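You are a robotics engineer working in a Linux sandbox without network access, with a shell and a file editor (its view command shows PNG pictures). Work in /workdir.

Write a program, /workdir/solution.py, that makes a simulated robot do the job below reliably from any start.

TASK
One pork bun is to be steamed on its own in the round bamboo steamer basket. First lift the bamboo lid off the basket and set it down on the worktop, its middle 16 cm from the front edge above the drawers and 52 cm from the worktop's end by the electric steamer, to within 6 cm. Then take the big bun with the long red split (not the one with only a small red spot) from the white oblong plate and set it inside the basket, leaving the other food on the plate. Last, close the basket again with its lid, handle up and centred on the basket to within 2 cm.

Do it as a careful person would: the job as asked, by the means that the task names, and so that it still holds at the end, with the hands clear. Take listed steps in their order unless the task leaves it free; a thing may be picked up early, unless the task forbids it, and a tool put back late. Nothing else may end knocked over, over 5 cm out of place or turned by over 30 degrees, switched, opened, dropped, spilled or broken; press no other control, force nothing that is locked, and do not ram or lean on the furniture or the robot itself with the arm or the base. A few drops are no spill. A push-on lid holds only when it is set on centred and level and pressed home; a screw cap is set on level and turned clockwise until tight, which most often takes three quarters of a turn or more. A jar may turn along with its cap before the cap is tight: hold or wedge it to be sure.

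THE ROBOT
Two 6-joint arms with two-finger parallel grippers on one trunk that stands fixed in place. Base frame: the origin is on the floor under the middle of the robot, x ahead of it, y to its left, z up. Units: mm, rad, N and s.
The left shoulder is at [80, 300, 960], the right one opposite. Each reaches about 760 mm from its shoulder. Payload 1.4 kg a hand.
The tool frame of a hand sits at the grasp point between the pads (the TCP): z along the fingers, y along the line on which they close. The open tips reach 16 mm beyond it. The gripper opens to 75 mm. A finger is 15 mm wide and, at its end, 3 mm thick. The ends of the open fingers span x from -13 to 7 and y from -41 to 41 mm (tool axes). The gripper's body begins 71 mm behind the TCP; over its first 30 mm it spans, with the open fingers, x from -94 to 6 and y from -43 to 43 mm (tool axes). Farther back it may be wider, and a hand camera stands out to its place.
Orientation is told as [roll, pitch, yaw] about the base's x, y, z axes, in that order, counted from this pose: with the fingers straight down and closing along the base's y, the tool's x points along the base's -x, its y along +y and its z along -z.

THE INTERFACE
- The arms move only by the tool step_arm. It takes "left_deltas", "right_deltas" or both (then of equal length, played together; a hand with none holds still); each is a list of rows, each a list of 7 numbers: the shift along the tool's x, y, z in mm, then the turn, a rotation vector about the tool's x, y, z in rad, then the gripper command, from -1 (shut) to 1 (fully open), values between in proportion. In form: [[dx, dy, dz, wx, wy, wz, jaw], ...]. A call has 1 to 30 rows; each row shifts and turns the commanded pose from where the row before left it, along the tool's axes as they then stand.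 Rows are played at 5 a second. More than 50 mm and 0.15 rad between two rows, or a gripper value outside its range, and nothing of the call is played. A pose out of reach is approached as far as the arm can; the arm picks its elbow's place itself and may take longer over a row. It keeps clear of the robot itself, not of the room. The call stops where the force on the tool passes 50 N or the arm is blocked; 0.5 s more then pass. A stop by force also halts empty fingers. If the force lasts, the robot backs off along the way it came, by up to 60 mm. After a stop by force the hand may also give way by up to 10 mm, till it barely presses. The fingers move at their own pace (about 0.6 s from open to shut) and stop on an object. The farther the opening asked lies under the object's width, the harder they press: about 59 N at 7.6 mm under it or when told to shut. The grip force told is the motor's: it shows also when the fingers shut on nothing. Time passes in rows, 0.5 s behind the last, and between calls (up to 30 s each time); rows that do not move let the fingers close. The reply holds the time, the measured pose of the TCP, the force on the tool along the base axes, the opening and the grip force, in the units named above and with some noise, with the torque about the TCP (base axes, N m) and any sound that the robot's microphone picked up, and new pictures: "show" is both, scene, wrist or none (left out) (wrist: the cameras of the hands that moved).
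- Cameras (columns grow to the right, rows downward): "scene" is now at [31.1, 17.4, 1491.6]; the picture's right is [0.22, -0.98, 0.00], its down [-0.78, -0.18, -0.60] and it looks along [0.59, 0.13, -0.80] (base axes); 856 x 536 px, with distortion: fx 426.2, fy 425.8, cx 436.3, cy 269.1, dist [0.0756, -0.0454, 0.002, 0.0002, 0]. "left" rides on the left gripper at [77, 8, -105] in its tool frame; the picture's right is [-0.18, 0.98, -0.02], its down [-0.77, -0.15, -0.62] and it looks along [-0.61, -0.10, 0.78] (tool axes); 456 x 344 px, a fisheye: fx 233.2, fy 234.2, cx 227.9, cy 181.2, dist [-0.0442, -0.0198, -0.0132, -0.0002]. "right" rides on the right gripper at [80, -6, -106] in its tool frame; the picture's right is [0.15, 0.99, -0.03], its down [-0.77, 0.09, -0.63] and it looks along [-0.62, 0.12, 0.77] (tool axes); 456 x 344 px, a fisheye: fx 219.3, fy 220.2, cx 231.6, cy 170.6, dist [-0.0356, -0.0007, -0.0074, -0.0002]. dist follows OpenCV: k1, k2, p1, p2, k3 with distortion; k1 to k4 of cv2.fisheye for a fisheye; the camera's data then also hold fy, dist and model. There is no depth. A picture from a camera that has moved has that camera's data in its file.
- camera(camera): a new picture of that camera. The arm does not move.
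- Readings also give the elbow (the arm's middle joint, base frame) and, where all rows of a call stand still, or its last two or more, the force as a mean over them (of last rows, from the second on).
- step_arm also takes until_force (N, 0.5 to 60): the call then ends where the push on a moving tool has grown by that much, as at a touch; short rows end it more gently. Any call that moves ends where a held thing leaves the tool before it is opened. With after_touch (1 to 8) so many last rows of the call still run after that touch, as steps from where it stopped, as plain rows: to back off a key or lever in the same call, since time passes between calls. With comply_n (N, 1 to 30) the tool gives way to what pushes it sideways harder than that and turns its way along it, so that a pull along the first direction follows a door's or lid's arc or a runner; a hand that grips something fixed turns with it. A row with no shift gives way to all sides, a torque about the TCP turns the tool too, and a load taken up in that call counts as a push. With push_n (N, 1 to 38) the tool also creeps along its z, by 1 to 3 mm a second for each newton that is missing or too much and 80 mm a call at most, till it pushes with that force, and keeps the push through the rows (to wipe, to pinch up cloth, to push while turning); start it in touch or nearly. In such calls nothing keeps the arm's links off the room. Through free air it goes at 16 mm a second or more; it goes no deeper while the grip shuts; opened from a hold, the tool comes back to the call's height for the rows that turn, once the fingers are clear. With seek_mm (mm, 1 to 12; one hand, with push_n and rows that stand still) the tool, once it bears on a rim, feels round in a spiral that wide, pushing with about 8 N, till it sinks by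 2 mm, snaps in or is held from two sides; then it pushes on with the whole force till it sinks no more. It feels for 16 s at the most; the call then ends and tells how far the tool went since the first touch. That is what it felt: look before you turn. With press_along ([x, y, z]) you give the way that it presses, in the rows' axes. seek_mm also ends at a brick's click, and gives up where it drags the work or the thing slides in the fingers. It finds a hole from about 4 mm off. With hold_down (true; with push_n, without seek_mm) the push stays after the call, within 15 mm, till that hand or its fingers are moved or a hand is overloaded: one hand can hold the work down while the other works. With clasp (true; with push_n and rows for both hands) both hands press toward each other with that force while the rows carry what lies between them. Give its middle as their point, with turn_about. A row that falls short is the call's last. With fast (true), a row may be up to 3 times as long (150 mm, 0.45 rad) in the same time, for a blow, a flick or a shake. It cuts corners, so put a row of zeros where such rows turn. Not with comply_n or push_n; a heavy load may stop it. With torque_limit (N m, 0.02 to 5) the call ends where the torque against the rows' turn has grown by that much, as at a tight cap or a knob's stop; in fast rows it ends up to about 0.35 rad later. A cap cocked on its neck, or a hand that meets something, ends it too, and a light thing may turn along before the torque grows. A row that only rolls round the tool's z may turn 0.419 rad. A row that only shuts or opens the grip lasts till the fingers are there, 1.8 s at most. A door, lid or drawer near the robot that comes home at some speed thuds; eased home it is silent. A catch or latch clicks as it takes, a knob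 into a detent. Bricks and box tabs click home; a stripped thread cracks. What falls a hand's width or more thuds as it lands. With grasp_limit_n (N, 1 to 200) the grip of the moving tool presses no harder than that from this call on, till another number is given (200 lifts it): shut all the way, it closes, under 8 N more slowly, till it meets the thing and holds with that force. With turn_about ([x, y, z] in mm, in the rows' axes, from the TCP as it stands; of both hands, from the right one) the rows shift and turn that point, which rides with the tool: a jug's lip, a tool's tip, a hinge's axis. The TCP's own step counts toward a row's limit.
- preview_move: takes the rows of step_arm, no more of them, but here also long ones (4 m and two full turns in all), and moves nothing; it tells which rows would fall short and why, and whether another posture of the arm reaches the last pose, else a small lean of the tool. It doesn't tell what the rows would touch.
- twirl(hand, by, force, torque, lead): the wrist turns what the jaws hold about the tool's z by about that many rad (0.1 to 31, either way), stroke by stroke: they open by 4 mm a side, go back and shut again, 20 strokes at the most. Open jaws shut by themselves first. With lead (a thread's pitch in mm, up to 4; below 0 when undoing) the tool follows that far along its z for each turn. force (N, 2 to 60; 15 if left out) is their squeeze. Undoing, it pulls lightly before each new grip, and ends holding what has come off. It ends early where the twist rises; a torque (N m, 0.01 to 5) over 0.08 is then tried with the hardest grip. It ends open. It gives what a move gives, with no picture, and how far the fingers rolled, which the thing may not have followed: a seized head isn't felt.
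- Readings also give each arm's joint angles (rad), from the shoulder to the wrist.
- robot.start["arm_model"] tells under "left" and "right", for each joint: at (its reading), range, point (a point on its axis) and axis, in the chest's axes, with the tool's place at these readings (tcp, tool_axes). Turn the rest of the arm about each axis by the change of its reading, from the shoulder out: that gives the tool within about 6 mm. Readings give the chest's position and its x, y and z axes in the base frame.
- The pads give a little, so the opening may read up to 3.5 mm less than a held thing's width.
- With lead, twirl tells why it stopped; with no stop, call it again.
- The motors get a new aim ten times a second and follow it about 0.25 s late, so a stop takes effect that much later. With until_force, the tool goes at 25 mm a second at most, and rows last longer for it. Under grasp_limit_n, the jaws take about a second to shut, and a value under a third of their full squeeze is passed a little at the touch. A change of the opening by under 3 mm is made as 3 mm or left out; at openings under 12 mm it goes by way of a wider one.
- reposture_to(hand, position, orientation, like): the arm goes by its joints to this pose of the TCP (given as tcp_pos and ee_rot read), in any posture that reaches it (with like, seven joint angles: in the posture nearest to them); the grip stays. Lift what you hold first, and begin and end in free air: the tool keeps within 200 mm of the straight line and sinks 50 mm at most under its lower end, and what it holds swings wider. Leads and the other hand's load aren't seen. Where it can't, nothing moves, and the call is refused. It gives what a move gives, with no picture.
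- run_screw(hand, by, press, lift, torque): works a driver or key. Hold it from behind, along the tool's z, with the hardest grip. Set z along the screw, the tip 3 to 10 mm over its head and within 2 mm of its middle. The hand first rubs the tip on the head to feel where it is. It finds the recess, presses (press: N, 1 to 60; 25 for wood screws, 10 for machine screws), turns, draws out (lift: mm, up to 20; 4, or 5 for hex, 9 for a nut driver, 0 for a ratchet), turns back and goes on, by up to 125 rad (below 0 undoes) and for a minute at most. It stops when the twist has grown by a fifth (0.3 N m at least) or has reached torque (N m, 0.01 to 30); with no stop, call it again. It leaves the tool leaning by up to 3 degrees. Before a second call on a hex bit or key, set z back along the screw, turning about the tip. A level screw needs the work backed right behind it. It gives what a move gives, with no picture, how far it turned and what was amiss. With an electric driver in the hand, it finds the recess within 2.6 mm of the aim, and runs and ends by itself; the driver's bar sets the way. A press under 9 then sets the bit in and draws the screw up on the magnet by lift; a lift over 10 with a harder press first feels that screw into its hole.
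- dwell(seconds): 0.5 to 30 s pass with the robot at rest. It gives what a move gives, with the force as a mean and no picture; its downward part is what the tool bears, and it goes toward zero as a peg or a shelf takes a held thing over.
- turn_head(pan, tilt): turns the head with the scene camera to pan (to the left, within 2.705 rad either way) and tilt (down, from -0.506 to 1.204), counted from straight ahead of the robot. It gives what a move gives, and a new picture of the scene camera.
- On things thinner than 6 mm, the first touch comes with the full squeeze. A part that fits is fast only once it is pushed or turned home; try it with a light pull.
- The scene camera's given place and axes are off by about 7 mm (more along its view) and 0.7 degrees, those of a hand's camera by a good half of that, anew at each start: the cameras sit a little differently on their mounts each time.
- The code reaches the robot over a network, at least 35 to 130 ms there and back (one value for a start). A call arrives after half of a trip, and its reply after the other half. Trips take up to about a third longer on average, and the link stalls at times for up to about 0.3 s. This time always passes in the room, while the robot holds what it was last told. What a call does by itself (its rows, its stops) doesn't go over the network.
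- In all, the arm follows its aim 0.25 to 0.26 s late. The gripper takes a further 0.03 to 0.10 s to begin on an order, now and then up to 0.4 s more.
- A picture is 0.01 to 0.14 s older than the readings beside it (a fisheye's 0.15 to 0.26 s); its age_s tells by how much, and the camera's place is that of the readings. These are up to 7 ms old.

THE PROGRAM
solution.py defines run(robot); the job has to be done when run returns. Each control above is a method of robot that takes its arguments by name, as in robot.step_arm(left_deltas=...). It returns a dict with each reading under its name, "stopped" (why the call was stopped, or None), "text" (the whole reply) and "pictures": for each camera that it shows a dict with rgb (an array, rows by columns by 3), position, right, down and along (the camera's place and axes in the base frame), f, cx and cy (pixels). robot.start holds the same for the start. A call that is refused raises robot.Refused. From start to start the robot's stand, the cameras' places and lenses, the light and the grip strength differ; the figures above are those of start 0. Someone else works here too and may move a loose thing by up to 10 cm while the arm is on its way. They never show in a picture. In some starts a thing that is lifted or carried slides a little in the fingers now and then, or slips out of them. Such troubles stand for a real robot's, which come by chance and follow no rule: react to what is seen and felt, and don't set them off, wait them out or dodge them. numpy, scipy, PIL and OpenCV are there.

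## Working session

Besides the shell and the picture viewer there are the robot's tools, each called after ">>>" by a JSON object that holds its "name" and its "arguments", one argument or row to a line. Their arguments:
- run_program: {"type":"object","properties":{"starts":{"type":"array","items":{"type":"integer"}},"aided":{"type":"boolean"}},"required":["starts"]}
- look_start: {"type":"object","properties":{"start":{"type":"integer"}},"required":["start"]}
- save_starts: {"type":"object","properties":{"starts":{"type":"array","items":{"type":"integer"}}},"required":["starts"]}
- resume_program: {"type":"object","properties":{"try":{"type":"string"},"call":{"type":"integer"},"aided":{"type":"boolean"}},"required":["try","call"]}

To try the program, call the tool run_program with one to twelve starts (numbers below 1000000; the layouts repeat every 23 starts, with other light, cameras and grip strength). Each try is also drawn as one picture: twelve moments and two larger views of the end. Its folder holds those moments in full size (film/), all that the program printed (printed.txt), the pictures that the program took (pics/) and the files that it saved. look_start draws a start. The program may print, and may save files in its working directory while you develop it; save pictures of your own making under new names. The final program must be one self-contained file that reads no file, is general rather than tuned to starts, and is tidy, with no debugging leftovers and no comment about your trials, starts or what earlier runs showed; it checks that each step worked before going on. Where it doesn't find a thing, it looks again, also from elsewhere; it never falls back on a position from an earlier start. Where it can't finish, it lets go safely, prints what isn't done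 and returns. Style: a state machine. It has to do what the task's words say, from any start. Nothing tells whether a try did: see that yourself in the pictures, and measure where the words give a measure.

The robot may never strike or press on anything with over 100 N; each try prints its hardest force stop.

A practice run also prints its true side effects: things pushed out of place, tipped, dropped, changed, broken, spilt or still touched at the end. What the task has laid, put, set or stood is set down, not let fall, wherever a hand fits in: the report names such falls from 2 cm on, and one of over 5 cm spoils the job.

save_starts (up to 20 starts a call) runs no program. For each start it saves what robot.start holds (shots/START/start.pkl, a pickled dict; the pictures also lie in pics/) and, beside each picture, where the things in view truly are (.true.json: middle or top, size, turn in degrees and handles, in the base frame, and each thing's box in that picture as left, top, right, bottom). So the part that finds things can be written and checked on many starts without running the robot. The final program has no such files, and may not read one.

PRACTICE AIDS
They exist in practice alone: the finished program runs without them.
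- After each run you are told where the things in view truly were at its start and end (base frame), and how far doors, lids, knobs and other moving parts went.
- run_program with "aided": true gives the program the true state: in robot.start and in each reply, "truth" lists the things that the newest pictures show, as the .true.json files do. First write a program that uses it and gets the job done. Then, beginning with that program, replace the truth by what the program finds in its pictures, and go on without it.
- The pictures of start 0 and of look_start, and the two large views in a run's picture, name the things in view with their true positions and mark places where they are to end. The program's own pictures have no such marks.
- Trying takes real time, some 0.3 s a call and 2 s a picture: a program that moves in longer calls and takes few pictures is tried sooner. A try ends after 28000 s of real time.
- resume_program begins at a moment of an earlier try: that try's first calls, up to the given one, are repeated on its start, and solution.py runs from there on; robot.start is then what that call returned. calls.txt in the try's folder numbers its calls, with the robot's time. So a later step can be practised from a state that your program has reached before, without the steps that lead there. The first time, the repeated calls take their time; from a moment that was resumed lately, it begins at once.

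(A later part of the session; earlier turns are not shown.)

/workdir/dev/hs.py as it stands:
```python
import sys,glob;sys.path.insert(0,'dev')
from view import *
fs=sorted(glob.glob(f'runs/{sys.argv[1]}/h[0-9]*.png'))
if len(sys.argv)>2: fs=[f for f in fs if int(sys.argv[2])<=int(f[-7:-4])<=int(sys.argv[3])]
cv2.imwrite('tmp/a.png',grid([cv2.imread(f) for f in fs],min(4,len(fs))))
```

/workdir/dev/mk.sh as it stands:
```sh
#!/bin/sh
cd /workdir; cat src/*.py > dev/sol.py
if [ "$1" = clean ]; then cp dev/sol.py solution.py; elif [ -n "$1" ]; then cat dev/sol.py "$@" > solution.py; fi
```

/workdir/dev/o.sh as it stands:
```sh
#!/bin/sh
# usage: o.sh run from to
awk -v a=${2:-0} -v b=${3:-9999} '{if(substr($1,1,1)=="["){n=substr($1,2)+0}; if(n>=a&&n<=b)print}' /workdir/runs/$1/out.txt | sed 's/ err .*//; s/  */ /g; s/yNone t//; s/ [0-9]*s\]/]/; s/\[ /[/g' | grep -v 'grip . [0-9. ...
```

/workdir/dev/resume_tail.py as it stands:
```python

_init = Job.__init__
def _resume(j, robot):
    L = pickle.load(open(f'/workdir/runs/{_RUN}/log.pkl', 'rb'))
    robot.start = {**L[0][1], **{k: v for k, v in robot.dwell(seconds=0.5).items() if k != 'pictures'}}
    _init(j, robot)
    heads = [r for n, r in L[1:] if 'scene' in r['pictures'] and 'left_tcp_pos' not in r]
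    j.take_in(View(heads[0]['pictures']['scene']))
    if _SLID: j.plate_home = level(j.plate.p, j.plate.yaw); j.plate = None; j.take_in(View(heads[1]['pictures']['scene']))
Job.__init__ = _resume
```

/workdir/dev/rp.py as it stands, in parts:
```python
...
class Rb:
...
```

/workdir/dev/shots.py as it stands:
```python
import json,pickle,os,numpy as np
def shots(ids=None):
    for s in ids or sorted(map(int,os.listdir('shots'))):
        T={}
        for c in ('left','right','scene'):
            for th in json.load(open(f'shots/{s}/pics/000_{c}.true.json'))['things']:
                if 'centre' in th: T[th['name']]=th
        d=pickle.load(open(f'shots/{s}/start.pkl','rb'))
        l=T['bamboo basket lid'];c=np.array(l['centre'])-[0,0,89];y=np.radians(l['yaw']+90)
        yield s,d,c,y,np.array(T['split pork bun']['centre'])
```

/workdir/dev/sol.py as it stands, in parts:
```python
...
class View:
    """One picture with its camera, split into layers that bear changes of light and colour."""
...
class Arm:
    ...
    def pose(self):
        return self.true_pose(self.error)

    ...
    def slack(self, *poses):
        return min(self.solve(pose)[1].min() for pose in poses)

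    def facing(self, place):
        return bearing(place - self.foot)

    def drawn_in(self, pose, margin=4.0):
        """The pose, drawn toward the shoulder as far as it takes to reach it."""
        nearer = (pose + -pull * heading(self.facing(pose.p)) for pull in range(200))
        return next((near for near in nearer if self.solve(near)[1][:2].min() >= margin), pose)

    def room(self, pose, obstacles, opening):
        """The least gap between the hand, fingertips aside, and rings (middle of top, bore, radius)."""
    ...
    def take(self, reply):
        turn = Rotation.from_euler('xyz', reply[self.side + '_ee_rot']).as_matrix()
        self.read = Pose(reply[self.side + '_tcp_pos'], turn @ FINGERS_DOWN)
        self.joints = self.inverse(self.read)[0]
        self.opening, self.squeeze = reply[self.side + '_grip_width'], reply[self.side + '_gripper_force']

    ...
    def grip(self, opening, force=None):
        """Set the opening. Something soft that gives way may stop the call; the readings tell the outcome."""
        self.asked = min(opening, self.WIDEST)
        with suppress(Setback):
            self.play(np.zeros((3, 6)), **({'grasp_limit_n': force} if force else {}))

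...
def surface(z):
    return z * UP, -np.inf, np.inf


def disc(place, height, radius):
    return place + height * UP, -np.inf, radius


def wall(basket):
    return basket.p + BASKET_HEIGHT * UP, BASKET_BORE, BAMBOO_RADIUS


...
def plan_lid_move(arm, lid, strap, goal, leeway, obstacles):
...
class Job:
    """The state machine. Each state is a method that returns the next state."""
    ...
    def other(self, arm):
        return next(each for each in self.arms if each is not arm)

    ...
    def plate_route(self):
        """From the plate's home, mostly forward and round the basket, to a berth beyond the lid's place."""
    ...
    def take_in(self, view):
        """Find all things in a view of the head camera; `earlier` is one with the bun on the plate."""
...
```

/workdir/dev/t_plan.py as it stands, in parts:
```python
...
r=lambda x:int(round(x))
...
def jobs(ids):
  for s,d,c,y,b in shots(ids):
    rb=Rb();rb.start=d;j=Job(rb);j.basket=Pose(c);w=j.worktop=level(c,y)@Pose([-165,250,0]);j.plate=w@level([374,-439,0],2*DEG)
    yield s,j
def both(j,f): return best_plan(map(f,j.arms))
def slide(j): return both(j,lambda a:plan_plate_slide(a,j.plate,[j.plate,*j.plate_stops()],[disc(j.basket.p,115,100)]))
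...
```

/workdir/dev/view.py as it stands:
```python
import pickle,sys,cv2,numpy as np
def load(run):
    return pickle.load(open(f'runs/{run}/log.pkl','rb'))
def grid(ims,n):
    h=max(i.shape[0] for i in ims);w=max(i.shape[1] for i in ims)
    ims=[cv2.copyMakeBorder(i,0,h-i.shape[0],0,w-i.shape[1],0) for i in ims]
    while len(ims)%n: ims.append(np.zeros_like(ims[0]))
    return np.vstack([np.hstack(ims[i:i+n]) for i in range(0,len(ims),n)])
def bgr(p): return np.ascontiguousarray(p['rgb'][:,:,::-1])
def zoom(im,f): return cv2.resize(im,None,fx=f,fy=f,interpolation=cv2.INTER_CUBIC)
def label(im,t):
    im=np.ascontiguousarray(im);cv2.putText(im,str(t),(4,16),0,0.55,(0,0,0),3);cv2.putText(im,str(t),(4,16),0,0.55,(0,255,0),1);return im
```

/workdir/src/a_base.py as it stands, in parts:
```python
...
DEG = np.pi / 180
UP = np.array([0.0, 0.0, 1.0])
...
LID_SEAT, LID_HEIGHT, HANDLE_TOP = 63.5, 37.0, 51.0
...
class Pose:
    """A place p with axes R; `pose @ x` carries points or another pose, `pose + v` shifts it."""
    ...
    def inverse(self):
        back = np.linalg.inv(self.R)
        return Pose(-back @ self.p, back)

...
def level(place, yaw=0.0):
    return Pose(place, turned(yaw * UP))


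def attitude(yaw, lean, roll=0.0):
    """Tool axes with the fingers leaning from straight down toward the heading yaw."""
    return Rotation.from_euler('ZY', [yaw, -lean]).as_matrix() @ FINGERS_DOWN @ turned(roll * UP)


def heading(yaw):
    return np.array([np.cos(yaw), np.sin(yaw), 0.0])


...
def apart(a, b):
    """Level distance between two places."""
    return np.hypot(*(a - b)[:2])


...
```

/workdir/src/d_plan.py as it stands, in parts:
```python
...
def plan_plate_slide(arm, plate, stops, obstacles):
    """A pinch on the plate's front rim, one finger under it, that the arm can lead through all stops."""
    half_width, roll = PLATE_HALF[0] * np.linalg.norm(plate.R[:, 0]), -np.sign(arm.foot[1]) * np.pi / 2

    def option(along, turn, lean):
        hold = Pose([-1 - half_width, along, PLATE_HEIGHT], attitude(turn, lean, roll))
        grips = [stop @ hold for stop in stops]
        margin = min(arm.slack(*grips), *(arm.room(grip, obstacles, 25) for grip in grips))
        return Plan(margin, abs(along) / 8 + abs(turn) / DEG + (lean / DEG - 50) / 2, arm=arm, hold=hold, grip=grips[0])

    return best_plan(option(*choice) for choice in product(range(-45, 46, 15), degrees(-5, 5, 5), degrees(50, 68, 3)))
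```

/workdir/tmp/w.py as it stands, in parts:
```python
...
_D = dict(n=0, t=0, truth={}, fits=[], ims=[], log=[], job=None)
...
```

```bash
cd /workdir && export OMP_NUM_THREADS=1 && cat > dev/t_moved.py <<'E'
import sys;sys.path.insert(0,'dev')
from t_plan import *
for s,j in jobs([int(a) for a in sys.argv[1:]]):
    c0=j.basket.p;j.plate_home=j.plate;berth=j.plate_route()[-1];j.lid=Pose(j.lid_goal);txt=[]
    for du,dv in (0,90),(-60,65),(-65,0),(-50,-70),(20,-60),(60,-55),(30,80),(70,30):
        j.basket=Pose(c0+j.worktop.R@[du,dv,0]);c=j.basket.p;j.bun_inside=False;j.plate=berth;j.bun=j.worktop@[132,-734,6]
        q=both(j,j.plan_bun);t=f'({du},{dv}) B{q.arm.side[0]}{r(q.take.margin)}/{r(q.leave.margin)}'
        if apart(q.leave.grip.p,c)>100:
            j.bun=q.leave.grip.p-22*UP;q=both(j,j.plan_bun);t+=f'>{q.arm.side[0]}{r(q.take.margin)}/{r(q.leave.margin)}'
        j.bun_inside=True
        p=both(j,lambda a:plan_lid_move(a,j.lid,-35*DEG,c+LID_SEAT*UP,0,[surface(c[2]),wall(j.basket)]))
        w=j.other(p.arm);yaw=w.facing(c);wp=Pose(c+123*UP-160*heading(yaw),attitude(yaw,54*DEG))
        txt.append(t+f' L{p.arm.side[0]}{r(p.margin)} w{r(apart(w.drawn_in(wp).p,wp.p))}/{r(w.slack(w.drawn_in(wp)))} P{r(slide(j).margin)}')
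    print(s,' | '.join(txt),flush=True)
E
(python3 dev/t_moved.py 0 2 6 11 > tmp/m1.txt &  python3 dev/t_moved.py 12 14 16 18 > tmp/m2.txt; wait); cat tmp/m1.txt tmp/m2.txt
```

```text
0 (0,90) Br47/19>l24/14 Ll14 w0/82 P13 | (-60,65) Br44/5 Ll14 w0/114 P13 | (-65,0) Br47/12 Ll14 w0/93 P19 | (-50,-70) Br48/14 Lr23 w0/62 P-20 | (20,-60) Br46/10 Ll14 w0/103 P-13 | (60,-55) Br34/5 Ll22 w0/118 P1 | (30,80) Br47/19>l24/14 Ll14 w0/70 P13 | (70,30) Br47/19>l24/14 Ll14 w0/74 P14
2 (0,90) Br47/22>l15/14 Ll16 w0/65 P15 | (-60,65) Br37/6 Ll16 w0/115 P15 | (-65,0) Br46/10 Ll16 w0/101 P22 | (-50,-70) Br47/13 Lr25 w0/66 P-15 | (20,-60) Br44/5 Ll16 w0/116 P-8 | (60,-55) Br16/2 Ll16 w0/96 P5 | (30,80) Br47/22>l15/14 Ll16 w0/51 P15 | (70,30) Br47/22>l15/13 Ll16 w0/50 P15
6 (0,90) Br46/23>l21/14 Ll18 w0/30 P15 | (-60,65) Br15/1 Ll18 w0/82 P15 | (-65,0) Br27/5 Ll18 w0/118 P19 | (-50,-70) Br45/8 Ll17 w0/107 P-28 | (20,-60) Br15/2 Ll18 w0/90 P-21 | (60,-55) Br46/23>l21/10 Ll18 w0/60 P-5 | (30,80) Br46/23>l21/14 Ll18 w0/16 P15 | (70,30) Br46/23>l21/11 Ll18 w0/14 P15
11 (0,90) Br47/18>l25/14 Ll40 w0/14 P12 | (-60,65) Br47/18>l25/14 Ll40 w0/62 P12 | (-65,0) Br33/3 Ll40 w0/107 P13 | (-50,-70) Br45/8 Ll39 w0/108 P-9 | (20,-60) Br21/4 Ll31 w0/96 P-5 | (60,-55) Br47/18>l25/14 Ll24 w0/69 P0 | (30,80) Br47/18>l25/14 Ll33 w0/5 P12 | (70,30) Br47/18>l25/14 Ll25 w0/14 P14
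12 (0,90) Br35/4 Lr10 w0/100 P15 | (-60,65) Br23/12 Lr24 w0/85 P15 | (-65,0) Br17/14 Lr25 w0/97 P20 | (-50,-70) Br17/14 Lr25 w0/117 P-19 | (20,-60) Br23/8 Lr21 w0/77 P-10 | (60,-55) Br35/4 Lr10 w0/53 P4 | (30,80) Br14/4 Lr1 w0/114 P15 | (70,30) Br14/1 Lr-6 w0/83 P15
14 (0,90) Br45/8 Ll16 w0/103 P15 | (-60,65) Br48/14 Lr26 w0/43 P15 | (-65,0) Br48/14 Lr42 w0/46 P16 | (-50,-70) Br48/14 Lr53 w0/57 P-22 | (20,-60) Br48/14 Lr32 w0/71 P-17 | (60,-55) Br48/14 Lr25 w0/81 P-4 | (30,80) Br45/7 Ll16 w0/109 P15 | (70,30) Br45/7 Ll16 w0/107 P19
16 (0,90) Br38/5 Ll42 w0/116 P12 | (-60,65) Br47/12 Ll34 w0/94 P12 | (-65,0) Br48/14 Ll37 w0/75 P12 | (-50,-70) Br48/14 Ll43 w0/63 P-29 | (20,-60) Br48/14 Ll50 w0/78 P-22 | (60,-55) Br47/13 Ll44 w0/90 P-6 | (30,80) Br26/5 Ll48 w0/118 P12 | (70,30) Br38/5 Ll50 w0/116 P13
18 (0,90) Br47/18>l23/14 Ll37 w0/42 P13 | (-60,65) Br20/2 Ll37 w0/92 P13 | (-65,0) Br45/7 Ll37 w0/112 P13 | (-50,-70) Br47/11 Ll14 w0/97 P-22 | (20,-60) Br32/6 Ll37 w0/113 P-15 | (60,-55) Br20/1 Ll27 w0/84 P0 | (30,80) Br47/18>l23/14 Ll37 w0/30 P13 | (70,30) Br47/18>l23/14 Ll33 w0/34 P13
```

```bash
cd /workdir && export OMP_NUM_THREADS=1 && sed -i 's/product(range(-45, 46, 15), degrees(-5, 5, 5)/product(range(-75, 76, 15), degrees(-5, 5, 5)/; s|Plan(margin, abs(along) / 8 + abs(turn)|Plan(margin, (along / 20) ** 2 + abs(turn)|' src/d_plan.py && dev/mk.sh && python3 dev/t_moved.py 6 16 | grep -o "P-\?[0-9]*" | tr '\n' ' '; python3 dev/t_plan.py 0 3 6 11 12 16 | cut -c1-30
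(cat dev/dbg.py dev/resume_tail.py; echo "_RUN='030_start23';_SLID=True"; cat <<'E'
_r2 = Job.__init__
def _r3(j, robot):
    _r2(j, robot); j.bun_inside = True
Job.__init__ = _r3
E
) > tmp/w.py; dev/mk.sh tmp/w.py
```

```text
P15 P15 P19 P-3 P10 P8 P15 P15 P12 P12 P12 P-2 P8 P15 P12 P13 0 plate r m17 al-30 l50 | bun 
3 plate r m25 al-45 l50 | bun 
6 plate r m19 al-45 l65 | bun 
11 plate r m15 al-30 l50 | bun
12 plate r m20 al-30 l62 | bun
16 plate r m17 al-45 l50 | bun
```

>>> {"name": "resume_program", "arguments": {
  "try": "030_start23",
  "call": 220,
  "aided": true
}}

```text
start 23: the program ran to its end; ended at 450 s after 40 calls; force stops 0; side effects: none; picture: runs/035_start23/film.png
truly, at the start (base frame, mm): bamboo basket lid middle [542.0, 127.0, 991.0], turned -90.0 degrees; front worktop strip top [514.0, -453.0, 902.0], turned -90.0 degrees; split pork bun middle [720.0, -17.0, 925.0]; bamboo steamer middle [542.0, 127.0, 938.0], turned -90.0 degrees; top middle unit pan drawer middle [624.0, -455.0, 772.0], slid to 0.0 (shut 0.0, open 475.0); top left unit drawer middle [630.0, 95.0, 772.0], slid to 0.0 (shut 0.0, open 475.0); steamer timer knob middle [724.0, 250.0, 975.0], turned to 0.0 degrees (shut 0.0, open 270.0); keep-warm button middle [731.0, 197.0, 957.0], slid to -0.0 (shut 0.0, open 2.0); shumai dumpling middle [720.0, -131.0, 920.0]; start button middle [730.0, 162.0, 957.0], slid to -0.0 (shut 0.0, open 2.0)
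truly, at the end (base frame, mm): bamboo basket lid middle [525.0, 102.0, 991.0], turned 51.0 degrees; front worktop strip top [514.0, -453.0, 902.0], turned -90.0 degrees; bamboo steamer middle [524.0, 100.0, 938.0], turned -91.0 degrees
truly, parts that move: top middle unit pan drawer slides from 0 (shut) to 475 (open) mm: 0 at the start, 0 to 0 on the way, 0 at the end; top left unit drawer slides from 0 (shut) to 475 (open) mm: 0 at the start, 0 to 0 on the way, 0 at the end; steamer timer knob turns from 0 (shut) to 270 (open) degrees: 0 at the start, 0 to 0 on the way, 0 at the end; keep-warm button slides from 0 (shut) to 2 (open) mm: -0 at the start, -0 to -0 on the way, -0 at the end; start button slides from 0 (shut) to 2 (open) mm: -0 at the start, -0 to -0 on the way, -0 at the end; left browning dial turns from 0 (shut) to 240 (open) degrees: 48 at the start, 48 to 48 on the way, 48 at the end; left stop button slides from 0 (shut) to 2 (open) mm: -0 at the start, -0 to -0 on the way, -0 at the end; right stop button slides from 0 (shut) to 2 (open) mm: -0 at the start, -0 to -0 on the way, -0 at the end
{'take_plate': 1}
Done: the split bun is in the basket and the lid is on.
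```

```bash
cd /workdir && dev/o.sh 035_start23 | cut -c1-170; ls runs/035_start23/film; tail -12 runs/035_start23/calls.txt
```

```text
[1] basket [163.8 -248. 0. ] lid [164.1 -248.5 63.5] [-0.1 -0.4] strap 88 plate [373.5 -436.8] 1.8 bun [345.8 -392.9 6. ]
[1] basket [163.8 -248.1 0. ] lid [163.3 -248.1 63.5] [0. -0.6] strap 88 plate [159.4 -768.2] 0.4 bun [130.4 -722.4 6. ]
[7] basket [133.1 -315.6 0. ] lid [132.6 -313.2 63.5] [-0. -0.2] strap 34 plate [159.6 -768.1] 0.2 bun True
[7] truth D [130.9 -319.6 92.7] y39.0 t0 B [102.9 -351.6 38.7]  K [129.9 -322.6 39.7] y-98.0 t0 P [152.9 -778.6 15.7] y-90.0 t0
[7] TAKE_PLATE
[7] plan_plate_slide left m -41
[7] plan_plate_slide right m 14
[10] mount r [5.6 0. -4.3] ['0.70', '0.63']
[10] sight r CLOSED_BASKET True 0.94 0.83 chi 0.2 d [1.4 6.8 1.3]
[10] plan_plate_slide right m 14
[14] sight r PLATE True 0.95 0.65 chi 4.4 d [-2.4 6.4 4.3]
[17] sight r PLATE True 0.65 0.62 chi 11.8 d [4.9 -2.6 -5.2]
[23] touch r None [0.3 0. 0.7]
[28] grip r 0 4.9 19.2
[40] basket [144.9 -275.4 0. ] lid [145.6 -273.2 63.5] [-0. -0.4] strap 46 plate [364.4 -429.8] 2.3 bun True
[40] truth D [142.9 -279.6 92.7] y51.0 t0 K [141.9 -281.6 39.7] y-91.0 t0
Done: the split bun is in the basket and the lid is on.
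00_0s.png
01_33s.png
02_63s.png
03_83s.png
04_108s.png
05_141s.png
06_176s.png
07_222s.png
08_284s.png
09_345s.png
10_388s.png
11_450s.png
249 428.1 s step_arm
250 429.8 s step_arm
251 431.6 s step_arm
252 433.8 s step_arm
253 435.4 s step_arm
254 437.6 s step_arm
255 439.4 s step_arm
256 441.5 s step_arm
257 448.1 s step_arm
258 449.1 s step_arm
259 449.8 s reposture_to
260 449.9 s camera
```

```bash
cd /workdir && export OMP_NUM_THREADS=1 && cat > tmp/t7.py <<'E'
import sys;sys.path.insert(0,'dev')
from rp import *
import pickle
L=V.load('030_start23');rb=Rb();rb.start=L[0][1];j=Job(rb)
j.take_in(View(next(r for n,r in L[1:] if 'scene' in r['pictures'] and 'left_tcp_pos' not in r)['pictures']['scene']))
W=j.worktop.inverse();K=j.worktop@[133,-315.6,0];a=j.arms[1]
fl=lambda s:np.array(s.split(),float)
e=re.findall(r'err \[(.*?)\] \[(.*?)\]',open('runs/035_start23/out.txt').read())[-1];a.error=np.r_[fl(e[0])*DEG,fl(e[1])]
for n,side,fn,b,path,aim,q,*_ in pickle.load(open('runs/035_start23/ct.pkl','rb')):
    if side!='right': continue
    rooms=[]
    for p in [b,*path,q]:
        a.joints=p;rooms.append(a.room(a.pose,[disc(K,100,100)],25))
    print(n,fn,'tcp',W@a.pose.p,'cube',W@(a.pose@a.cube),'body',W@(a.pose@[-94,0,-85]),'room %.0f'%min(rooms))
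E
python3 tmp/t7.py; python3 dev/hs.py 035_start23
```

```text
4 park tcp [ -88.7 -901.8  181.9] cube [-203.5 -808.2  201.2] body [ -85.9 -908.9  308.4] room 481
8 prepare tcp [  19.1 -404.5  159.3] cube [ -90.9 -494.7  205. ] body [  44.9 -389.5  282.5] room 85
12 take_plate tcp [  19.5 -794.7  151.4] cube [ -70.3 -703.2  228.1] body [ -47.2 -888.6  204.3] room 84
15 take_plate tcp [  57.6 -800.9   60.9] cube [ -31.7 -708.5  137. ] body [  -7.1 -894.2  117.1] room 312
18 settle tcp [  59.3 -799.1   30.7] cube [ -33.8 -707.8  103.6] body [  -5.6 -893.1   85.5] room 310
19 touch_down tcp [  58.2 -798.5   26.2] cube [ -35.6 -707.    98.1] body [  -7.1 -892.4   80.8] room 310
20 touch_down tcp [  60.  -800.    23.6] cube [ -34.1 -708.7   95.3] body [  -5.2 -894.    78.1] room 310
21 touch_down tcp [  59.8 -798.7   22. ] cube [ -34.8 -707.4   93.1] body [  -5.3 -892.8   76.5] room 310
22 touch_down tcp [  59.8 -798.8   21.9] cube [ -34.6 -707.5   93.1] body [  -5.5 -892.8   76.2] room 310
23 touch_down tcp [  59.8 -798.8   22. ] cube [ -34.8 -707.8   93.5] body [  -5.2 -893.1   76.3] room 310
24 settle tcp [  69.1 -798.1   36.6] cube [ -24.6 -706.5  108.4] body [   4.1 -891.9   91.6] room 306
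25 settle tcp [  68.2 -799.6   38.3] cube [ -24.9 -708.2  111.1] body [   3.  -893.6   92.8] room 306
26 settle tcp [  89.3 -799.4   24.3] cube [  -5.3 -708.3   95.6] body [  24.2 -893.6   78.5] room 300
27 settle tcp [  88.  -798.9   22.2] cube [  -5.2 -707.6   94.9] body [  23.1 -892.9   77.1] room 300
29 slide_plate tcp [ 133.8 -581.2   22. ] cube [  43.3 -487.7   95.4] body [  67.1 -673.6   77.3] room 77
30 slide_plate tcp [ 174.  -550.7   22.3] cube [  83.2 -458.2   96.7] body [ 108.6 -643.9   78. ] room 35
31 slide_plate tcp [ 214.3 -524.6   22.7] cube [ 123.7 -432.2   97.3] body [ 148.9 -617.9   78.2] room -1
32 slide_plate tcp [ 257.8 -472.9   24.5] cube [ 168.3 -380.8  100.9] body [ 191.9 -566.4   79.1] room -19
33 slide_plate tcp [ 297.5 -465.5   24.4] cube [ 202.6 -378.8  100.7] body [ 237.  -562.7   78.8] room -18
35 slide_plate tcp [ 274.5 -467.5   41.1] cube [ 179.3 -380.6  116.7] body [ 214.3 -564.6   96.1] room -14
36 rise_to tcp [ 274.6 -468.1  165.1] cube [ 179.6 -381.3  241.1] body [ 214.  -565.2  219.4] room 1
38 park tcp [ -93.3 -910.3  180.9] cube [-209.7 -818.7  200.4] body [ -88.2 -915.   307.5] room 89
```

```bash
cd /workdir && cat > dev/resume_tail.py <<'E'

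_init = Job.__init__
_INSIDE = False
def _resume(j, robot):
    L = pickle.load(open(f'/workdir/runs/{_RUN}/log.pkl', 'rb'))
    robot.start = L[0][1]; _D['log'][0] = L[0]
    _init(j, robot); now = robot.dwell(seconds=0.5)
    for a in j.arms: a.take(now); a.aim = a.read
    heads = [r for n, r in L[1:] if 'scene' in r['pictures'] and 'left_tcp_pos' not in r]
    j.take_in(View(heads[0]['pictures']['scene']))
    if _SLID: j.plate_home = level(j.plate.p, j.plate.yaw); j.plate = None; j.take_in(View(heads[1]['pictures']['scene']))
    j.bun_inside = _INSIDE
Job.__init__ = _resume
E
(cat dev/dbg.py dev/resume_tail.py; echo "_RUN='030_start23';_SLID=_INSIDE=True") > tmp/w.py; dev/mk.sh tmp/w.py
```

```text
(no output)
```

>>> {"name": "resume_program", "arguments": {
  "try": "030_start23",
  "call": 220,
  "aided": true
}}

```text
start 23: the program ran to its end; ended at 449 s after 38 calls; force stops 0; side effects: none; picture: runs/036_start23/film.png
truly, at the start (base frame, mm): bamboo basket lid middle [542.0, 127.0, 991.0], turned -90.0 degrees; front worktop strip top [514.0, -453.0, 902.0], turned -90.0 degrees; split pork bun middle [720.0, -17.0, 925.0]; bamboo steamer middle [542.0, 127.0, 938.0], turned -90.0 degrees; top middle unit pan drawer middle [624.0, -455.0, 772.0], slid to 0.0 (shut 0.0, open 475.0); top left unit drawer middle [630.0, 95.0, 772.0], slid to 0.0 (shut 0.0, open 475.0); steamer timer knob middle [724.0, 250.0, 975.0], turned to 0.0 degrees (shut 0.0, open 270.0); keep-warm button middle [731.0, 197.0, 957.0], slid to -0.0 (shut 0.0, open 2.0); shumai dumpling middle [720.0, -131.0, 920.0]; start button middle [730.0, 162.0, 957.0], slid to -0.0 (shut 0.0, open 2.0)
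truly, at the end (base frame, mm): bamboo basket lid middle [513.0, 62.0, 991.0], turned 39.0 degrees; front worktop strip top [514.0, -453.0, 902.0], turned -90.0 degrees; bamboo steamer middle [512.0, 60.0, 938.0], turned -97.0 degrees
truly, parts that move: top middle unit pan drawer slides from 0 (shut) to 475 (open) mm: 0 at the start, 0 to 0 on the way, 0 at the end; top left unit drawer slides from 0 (shut) to 475 (open) mm: 0 at the start, 0 to 0 on the way, 0 at the end; steamer timer knob turns from 0 (shut) to 270 (open) degrees: 0 at the start, 0 to 0 on the way, 0 at the end; keep-warm button slides from 0 (shut) to 2 (open) mm: -0 at the start, -0 to -0 on the way, -0 at the end; start button slides from 0 (shut) to 2 (open) mm: -0 at the start, -0 to -0 on the way, -0 at the end; right reheat button slides from 0 (shut) to 2 (open) mm: -0 at the start, -0 to -0 on the way, -0 at the end; right frozen button slides from 0 (shut) to 2 (open) mm: -0 at the start, -0 to -0 on the way, -0 at the end; right stop button slides from 0 (shut) to 2 (open) mm: -0 at the start, -0 to -0 on the way, -0 at the end
{'take_plate': 1}
Done: the split bun is in the basket and the lid is on.
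```

```bash
cd /workdir && dev/o.sh 036_start23 7 | cut -c1-170
```

```text
[7] basket [133.1 -315.6 0. ] lid [132.5 -313.2 63.5] [-0.1 -0.2] strap 34 plate [159.6 -768.1] 0.2 bun True
[7] truth D [130.9 -319.6 92.7] y39.0 t0 K [129.9 -322.6 39.7] y-98.0 t0 P [152.9 -778.6 15.7] y-90.0 t0
[7] TAKE_PLATE
[7] plan_plate_slide left m -41
[7] plan_plate_slide right m 0
[10] mount r [5.6 -0.2 -4.2] ['0.69', '0.64']
[10] sight r CLOSED_BASKET True 0.91 0.83 chi 0.3 d [1.4 6.9 0.7]
[10] plan_plate_slide right m 0
[11] grip r 26 26.1 0.2
[14] sight r PLATE True 0.99 0.64 chi 4.8 d [-3.4 7. 5.3]
[17] sight r PLATE True 0.82 0.56 chi 9.5 d [5.1 -1.8 -6. ]
[23] touch r None [0.2 0.4 0.4]
[27] grip r 0 4.9 18.1
[38] basket [133.1 -314.5 0. ] lid [132.6 -313.1 63.5] [0.2 -0.1] strap 34 plate [360.1 -428.9] 5.0 bun True
[38] truth D [130.9 -319.6 92.7] y39.0 t0 K [129.9 -321.6 39.7] y-97.0 t0
Done: the split bun is in the basket and the lid is on.
```

```bash
cd /workdir && wc -l src/*.py && cat dev/mk.sh && cat dev/dbg.py && cat src/a_base.py
```

```text
  143 src/a_base.py
  350 src/b_vision.py
  256 src/c_arm.py
  132 src/d_plan.py
  362 src/e_job.py
 1243 total
#!/bin/sh
cd /workdir; cat src/*.py > dev/sol.py
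if [ "$1" = clean ]; then cp dev/sol.py solution.py; elif [ -n "$1" ]; then cat dev/sol.py "$@" > solution.py; fi


# ======== debug wrapper
import sys, pickle, time, functools
np.set_printoptions(precision=1, suppress=True, linewidth=220)
_D = dict(n=0, t=0, truth={}, fits=[], ims=[], log=[], job=None)
_N = {'oblong dumpling plate': 'P', 'split pork bun': 'B', 'bamboo basket lid': 'D', 'bamboo steamer': 'K'}
class _Robot:
    def __init__(s, r): s.r = r; s.start = r.start; s.Refused = r.Refused
    def __getattr__(s, k):
        f = getattr(s.r, k)
        def g(**kw):
            _D['n'] += 1
            r = f(**kw); _D['t'] = r.get('t', _D['t'])
            if r.get('pictures'):
                _D['truth'] = {_N[t['name']]: t for t in r.get('truth', []) if t['name'] in _N and 'centre' in t}
                _D['log'].append((_D['n'], r)); _D['pic'] = list(r['pictures'].values())[0]
            ex = [f'{a}={r[a]}' for a in r if 'sound' in a or 'reach' in a]
            if r.get('stopped') or ex: _p('  !!', k, r.get('stopped'), ex)
            return r
        return g
def _p(*a): print(f"[{_D['n']} {_D['t']:.0f}s]", *a)
def _wrap(cls, name, after=None, before=None):
    f = getattr(cls, name)
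    @functools.wraps(f)
    def g(s, *a, **k):
        if before: before(s, *a)
        try: r = f(s, *a, **k)
        except Setback:
            if name == 'watch_lid': _shot('watch fail', _D['fits'][-1:])
            raise
        if after: after(s, r, *a)
        return r
    setattr(cls, name, g)
def _draw(im, view, body, pose, col):
    px = view.project(pose @ body.outline(pose.inverse() @ view.camera.p))
    for p, ok in zip(px, view.shows(px)):
        cv2.circle(im, tuple(int(x) for x in np.round(p)), 0, col if ok else (0, 255, 0), -1)
def _shot(tag, fits):
    im = np.ascontiguousarray(_D['pic']['rgb'][:, :, ::-1])
    for f in fits: _draw(im, f.view, f.body, f.pose, (255, 0, 0))
    im = np.ascontiguousarray(im[::-1, ::-1])
    for c, w in (((0, 0, 0), 3), ((0, 255, 0), 1)): cv2.putText(im, f"{_D['n']} {tag}", (4, 16), 0, 0.5, c, w)
    cv2.imwrite(f"h{_D['n']:03d}.png", im)
def _bn(b): return next(k for k, v in globals().items() if v is b) if any(v is b for v in globals().values()) else 'BOTH'
def _sight(a, r, view, body, *_):
    f = _D['fits'][-1]; d = f.values - f.guess
    if f.view.layers is not view.layers or len(d) != 9: return _p('  sight hidden')
    _p('  sight', a.side[0], _bn(body), r, '%.2f %.2f chi %.1f' % (f.match, f.seen, d @ f.trust @ d), 'd', a.true_pose(f.values).p - a.true_pose(f.guess).p, 'err', a.error[:6] / DEG, a.error[6:])
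    _shot(_bn(body), [f])
def _tilt(R): return np.array([-R[1, 2], R[0, 2]]) / DEG
def _watch(a, r, basket, guess):
    f = _D['fits'][-1]; T = _D['truth']
    tr = (np.array(T['D']['centre']) - T['K']['centre'], T['D'].get('tilt')) if 'D' in T and 'K' in T else ''
    _p('  watch %.2f %.2f' % (f.match, f.seen), 'guess', guess.p - basket.p, 'seen', r.p - basket.p, _tilt(r.R), 'true', tr); _shot('watch', _D['fits'][-2:])
def _took(j, r, view):
    W = j.worktop.inverse()
    _p('  basket', W @ j.basket.p, 'lid', W @ j.lid.p, _tilt(j.lid.R), 'strap %.0f' % (j.strap / DEG), 'plate', (W @ j.plate.p)[:2], '%.1f' % ((j.plate.yaw - j.worktop.yaw) / DEG), 'bun', j.bun_inside or W @ j.bun)
    if _D['truth']: _p('  truth', *[f"{k} {W @ t['centre']} y{t.get('yaw')} t{t.get('tilt', '')}" for k, t in _D['truth'].items()])
_wrap(Fit, '__init__', lambda s, r, *a: _D['fits'].append(s))
_wrap(Arm, 'sight', _sight); _wrap(Arm, 'watch_lid', _watch); _wrap(Job, 'take_in', _took)
_wrap(Arm, 'touch_down', lambda a, r, t, *_: _p('  touch', a.side[0], r, a.pose.p - t.p))
_wrap(Arm, 'settle', lambda a, r, t, *_: np.linalg.norm(a.pose.p - t.p) > 2 and _p('  settle', a.side[0], a.pose.p - t.p, 'slack %.0f' % a.slack(t)))
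_wrap(Arm, 'mount_error', lambda a, r, *_: _p('  mount', a.side[0], r, ['%.2f' % f.match for f in _D['fits'][-2:]]))
_wrap(Arm, 'grip', lambda a, r, o, *_: _p('  grip', a.side[0], o, a.opening, a.squeeze))
for _k in 'take_plate take_lid lay_lid seat_lid take_bun place_bun recover give_up'.split():
    _wrap(Job, _k, before=lambda j, k=_k: _p(k.upper()))
def _plan(name):
    f = globals()[name]
    def g(*a):
        p = f(*a); _p('  ' + name, p.arm.side, 'm %.0f' % p.margin, *['%s m%.0f y%.0f l%.0f' % (k, q.margin, q.yaw / DEG, np.arccos(-q.grip.R[2, 2]) / DEG) for k, q in vars(p).items() if isinstance(q, Plan)]); return p
    globals()[name] = g
for _k in 'plan_lid_move plan_bun_move plan_plate_slide'.split(): _plan(_k)
_CT = []
_wrap(Arm, 'follow', lambda a, r, path: _CT.append((_D['n'], a.side, sys._getframe(3).f_code.co_name, a._b, np.array(path), a.inverse(a.aim)[0], a.joints, a.friction, a.sag, a.squeeze > .3)), lambda a, path: setattr(a, '_b', a.joints))
def _spy(a, o, *_):
    if o == BUN_FREE and 'truth' in a.robot.start:
        a.robot.camera(camera='scene'); T = _D['truth']; _p('  spy', a.opening, a.squeeze, *[(k, t['centre']) for k, t in T.items() if k in 'BK'])
_wrap(Arm, 'grip', None, _spy)
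def run(robot):
    out = sys.stdout; sys.stdout = open('out.txt', 'w')
    try:
        _D['log'].append((0, robot.start)); j = Job(_Robot(robot)); j.run()
    finally:
        sys.stdout.flush(); sys.stdout = out; pickle.dump(_D['log'], open('log.pkl', 'wb')); pickle.dump(_CT, open('ct.pkl', 'wb'))
    print(dict(j.attempts)); print(''.join(l for l in open('out.txt') if l[0] != '[')[:600])
"""Put the split pork bun into the bamboo steamer basket and close the basket again.

A state machine looks at the worktop with the head camera after every step and picks the next
step from what it sees. Near a thing, the hand's camera corrects the arm's own idea of where it
is. The bun lies too far back for a good grip, so the plate is first slid nearer by its rim, and
it is slid back at the end.
Lengths are in mm and angles in rad, in the base frame as the head camera sees it.
"""
from collections import Counter
from contextlib import suppress
from copy import copy
from itertools import product

import cv2
import numpy as np
from scipy import ndimage
from scipy.spatial.transform import Rotation

DEG = np.pi / 180
UP = np.array([0.0, 0.0, 1.0])
FINGERS_DOWN = np.diag([-1.0, 1.0, -1.0])

LID_FROM_FRONT, LID_FROM_END = 160.0, 520.0
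BAMBOO_RADIUS, BASKET_BORE, BASKET_HEIGHT, BASKET_FLOOR = 100.0, 91.0, 71.0, 16.0
LID_SEAT, LID_HEIGHT, HANDLE_TOP = 63.5, 37.0, 51.0
PLATE_HALF, PLATE_CORNER, PLATE_HEIGHT, PLATE_FLOOR = np.array([73.0, 116.5]), 31.0, 21.0, 6.0
BUN_RADIUS, BUN_HEIGHT = 30.0, 39.0


class Setback(Exception):
    """A step did not work out; the state machine looks again and decides anew."""


# ---------------------------------------------------------------- geometry

class Pose:
    """A place p with axes R; `pose @ x` carries points or another pose, `pose + v` shifts it."""

    def __init__(self, p, R=np.eye(3)):
        self.p, self.R = np.array(p, float), R

    def __matmul__(self, other):
        if isinstance(other, Pose):
            return Pose(self @ other.p, self.R @ other.R)
        return np.asarray(other, float) @ self.R.T + self.p

    def __add__(self, shift):
        return Pose(self.p + shift, self.R)

    def inverse(self):
        back = np.linalg.inv(self.R)
        return Pose(-back @ self.p, back)

    def at_height(self, z):
        return Pose([*self.p[:2], z], self.R)

    def nudged(self, values):
        """Shifted by the first three values and tilted by the other two."""
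        return Pose(self.p + values[:3], turned([*values[3:], 0]) @ self.R)

    def turn_to(self, other):
        return Rotation.from_matrix(self.R.T @ other.R).as_rotvec()

    def toward(self, other, share):
        return Pose(self.p + share * (other.p - self.p), self.R @ turned(share * self.turn_to(other)))

    @property
    def yaw(self):
        return bearing(self.R[:, 0])


def turned(vector):
    return Rotation.from_rotvec(vector).as_matrix()


def level(place, yaw=0.0):
    return Pose(place, turned(yaw * UP))


def attitude(yaw, lean, roll=0.0):
    """Tool axes with the fingers leaning from straight down toward the heading yaw."""
    return Rotation.from_euler('ZY', [yaw, -lean]).as_matrix() @ FINGERS_DOWN @ turned(roll * UP)


def heading(yaw):
    return np.array([np.cos(yaw), np.sin(yaw), 0.0])


def bearing(vector):
    return np.arctan2(vector[1], vector[0])


def wrapped(angle, period=2 * np.pi):
    return (angle + period / 2) % period - period / 2


def apart(a, b):
    """Level distance between two places."""
    return np.hypot(*(a - b)[:2])


def unit(vectors):
    return vectors / (np.linalg.norm(vectors, axis=-1, keepdims=True) + 1e-9)


def grid(xs, ys):
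    return np.stack(np.meshgrid(xs, ys, [0.0], indexing='ij'), -1)[:, :, 0]


def rings(*profile):
    """Points on level circles, each given as (radius, height)."""
    circle = np.array([heading(a) for a in (np.arange(96) + 0.5) * np.pi / 48])
    return np.concatenate([radius * circle + height * UP for radius, height in profile])


class Body:
    """A convex shape whose outline shows in a picture layer as a drop, or a ridge, of at least `contrast`."""

    def __init__(self, points, layer='straw', contrast=0.05, ridge=False):
        self.points, self.layer, self.contrast, self.ridge = points, layer, contrast, ridge

    def outline(self, eye, count=120):
        """Evenly spread points of the body that form its outline as seen from eye."""
        rays = unit(self.points - eye)
        along = unit(rays.mean(0))
        right = unit(np.cross(along, UP + 1e-3))
        flat = rays @ np.c_[right, np.cross(along, right)] / np.maximum(rays @ along, 0.05)[:, None]
        hull = cv2.convexHull(flat.astype(np.float32) * 1000, returnPoints=False)[:, 0]
        loop = np.r_[hull, hull[0]]
        run = np.r_[0, np.cumsum(np.linalg.norm(np.diff(rays[loop], axis=0), axis=1))]
        stops = np.linspace(0, run[-1], count, endpoint=False)
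        return np.stack([np.interp(stops, run, column) for column in self.points[loop].T], 1)


BASKET = Body(rings((98, 0), (98, BASKET_HEIGHT)))
LID = Body(rings((88, 0), (100, 8), (100, 31), (97, 33), (10, LID_HEIGHT)))
CLOSED_BASKET = Body(np.r_[BASKET.points, LID.points + LID_SEAT * UP])
CORNER = rings((PLATE_CORNER, PLATE_HEIGHT))
PLATE = Body(CORNER + np.sign(CORNER) * [*(PLATE_HALF - PLATE_CORNER), 0], 'light', 0.02, ridge=True)
BUN = Body(rings((30, 14), (29, 21), (25, 29), (17, 35), (5, BUN_HEIGHT)), 'light', 0.03)
FINGERTIP = np.array([*product((-3, 4), (0, 3), [16]), *product((-27, -1), (0, 13), [-12])], float)
```

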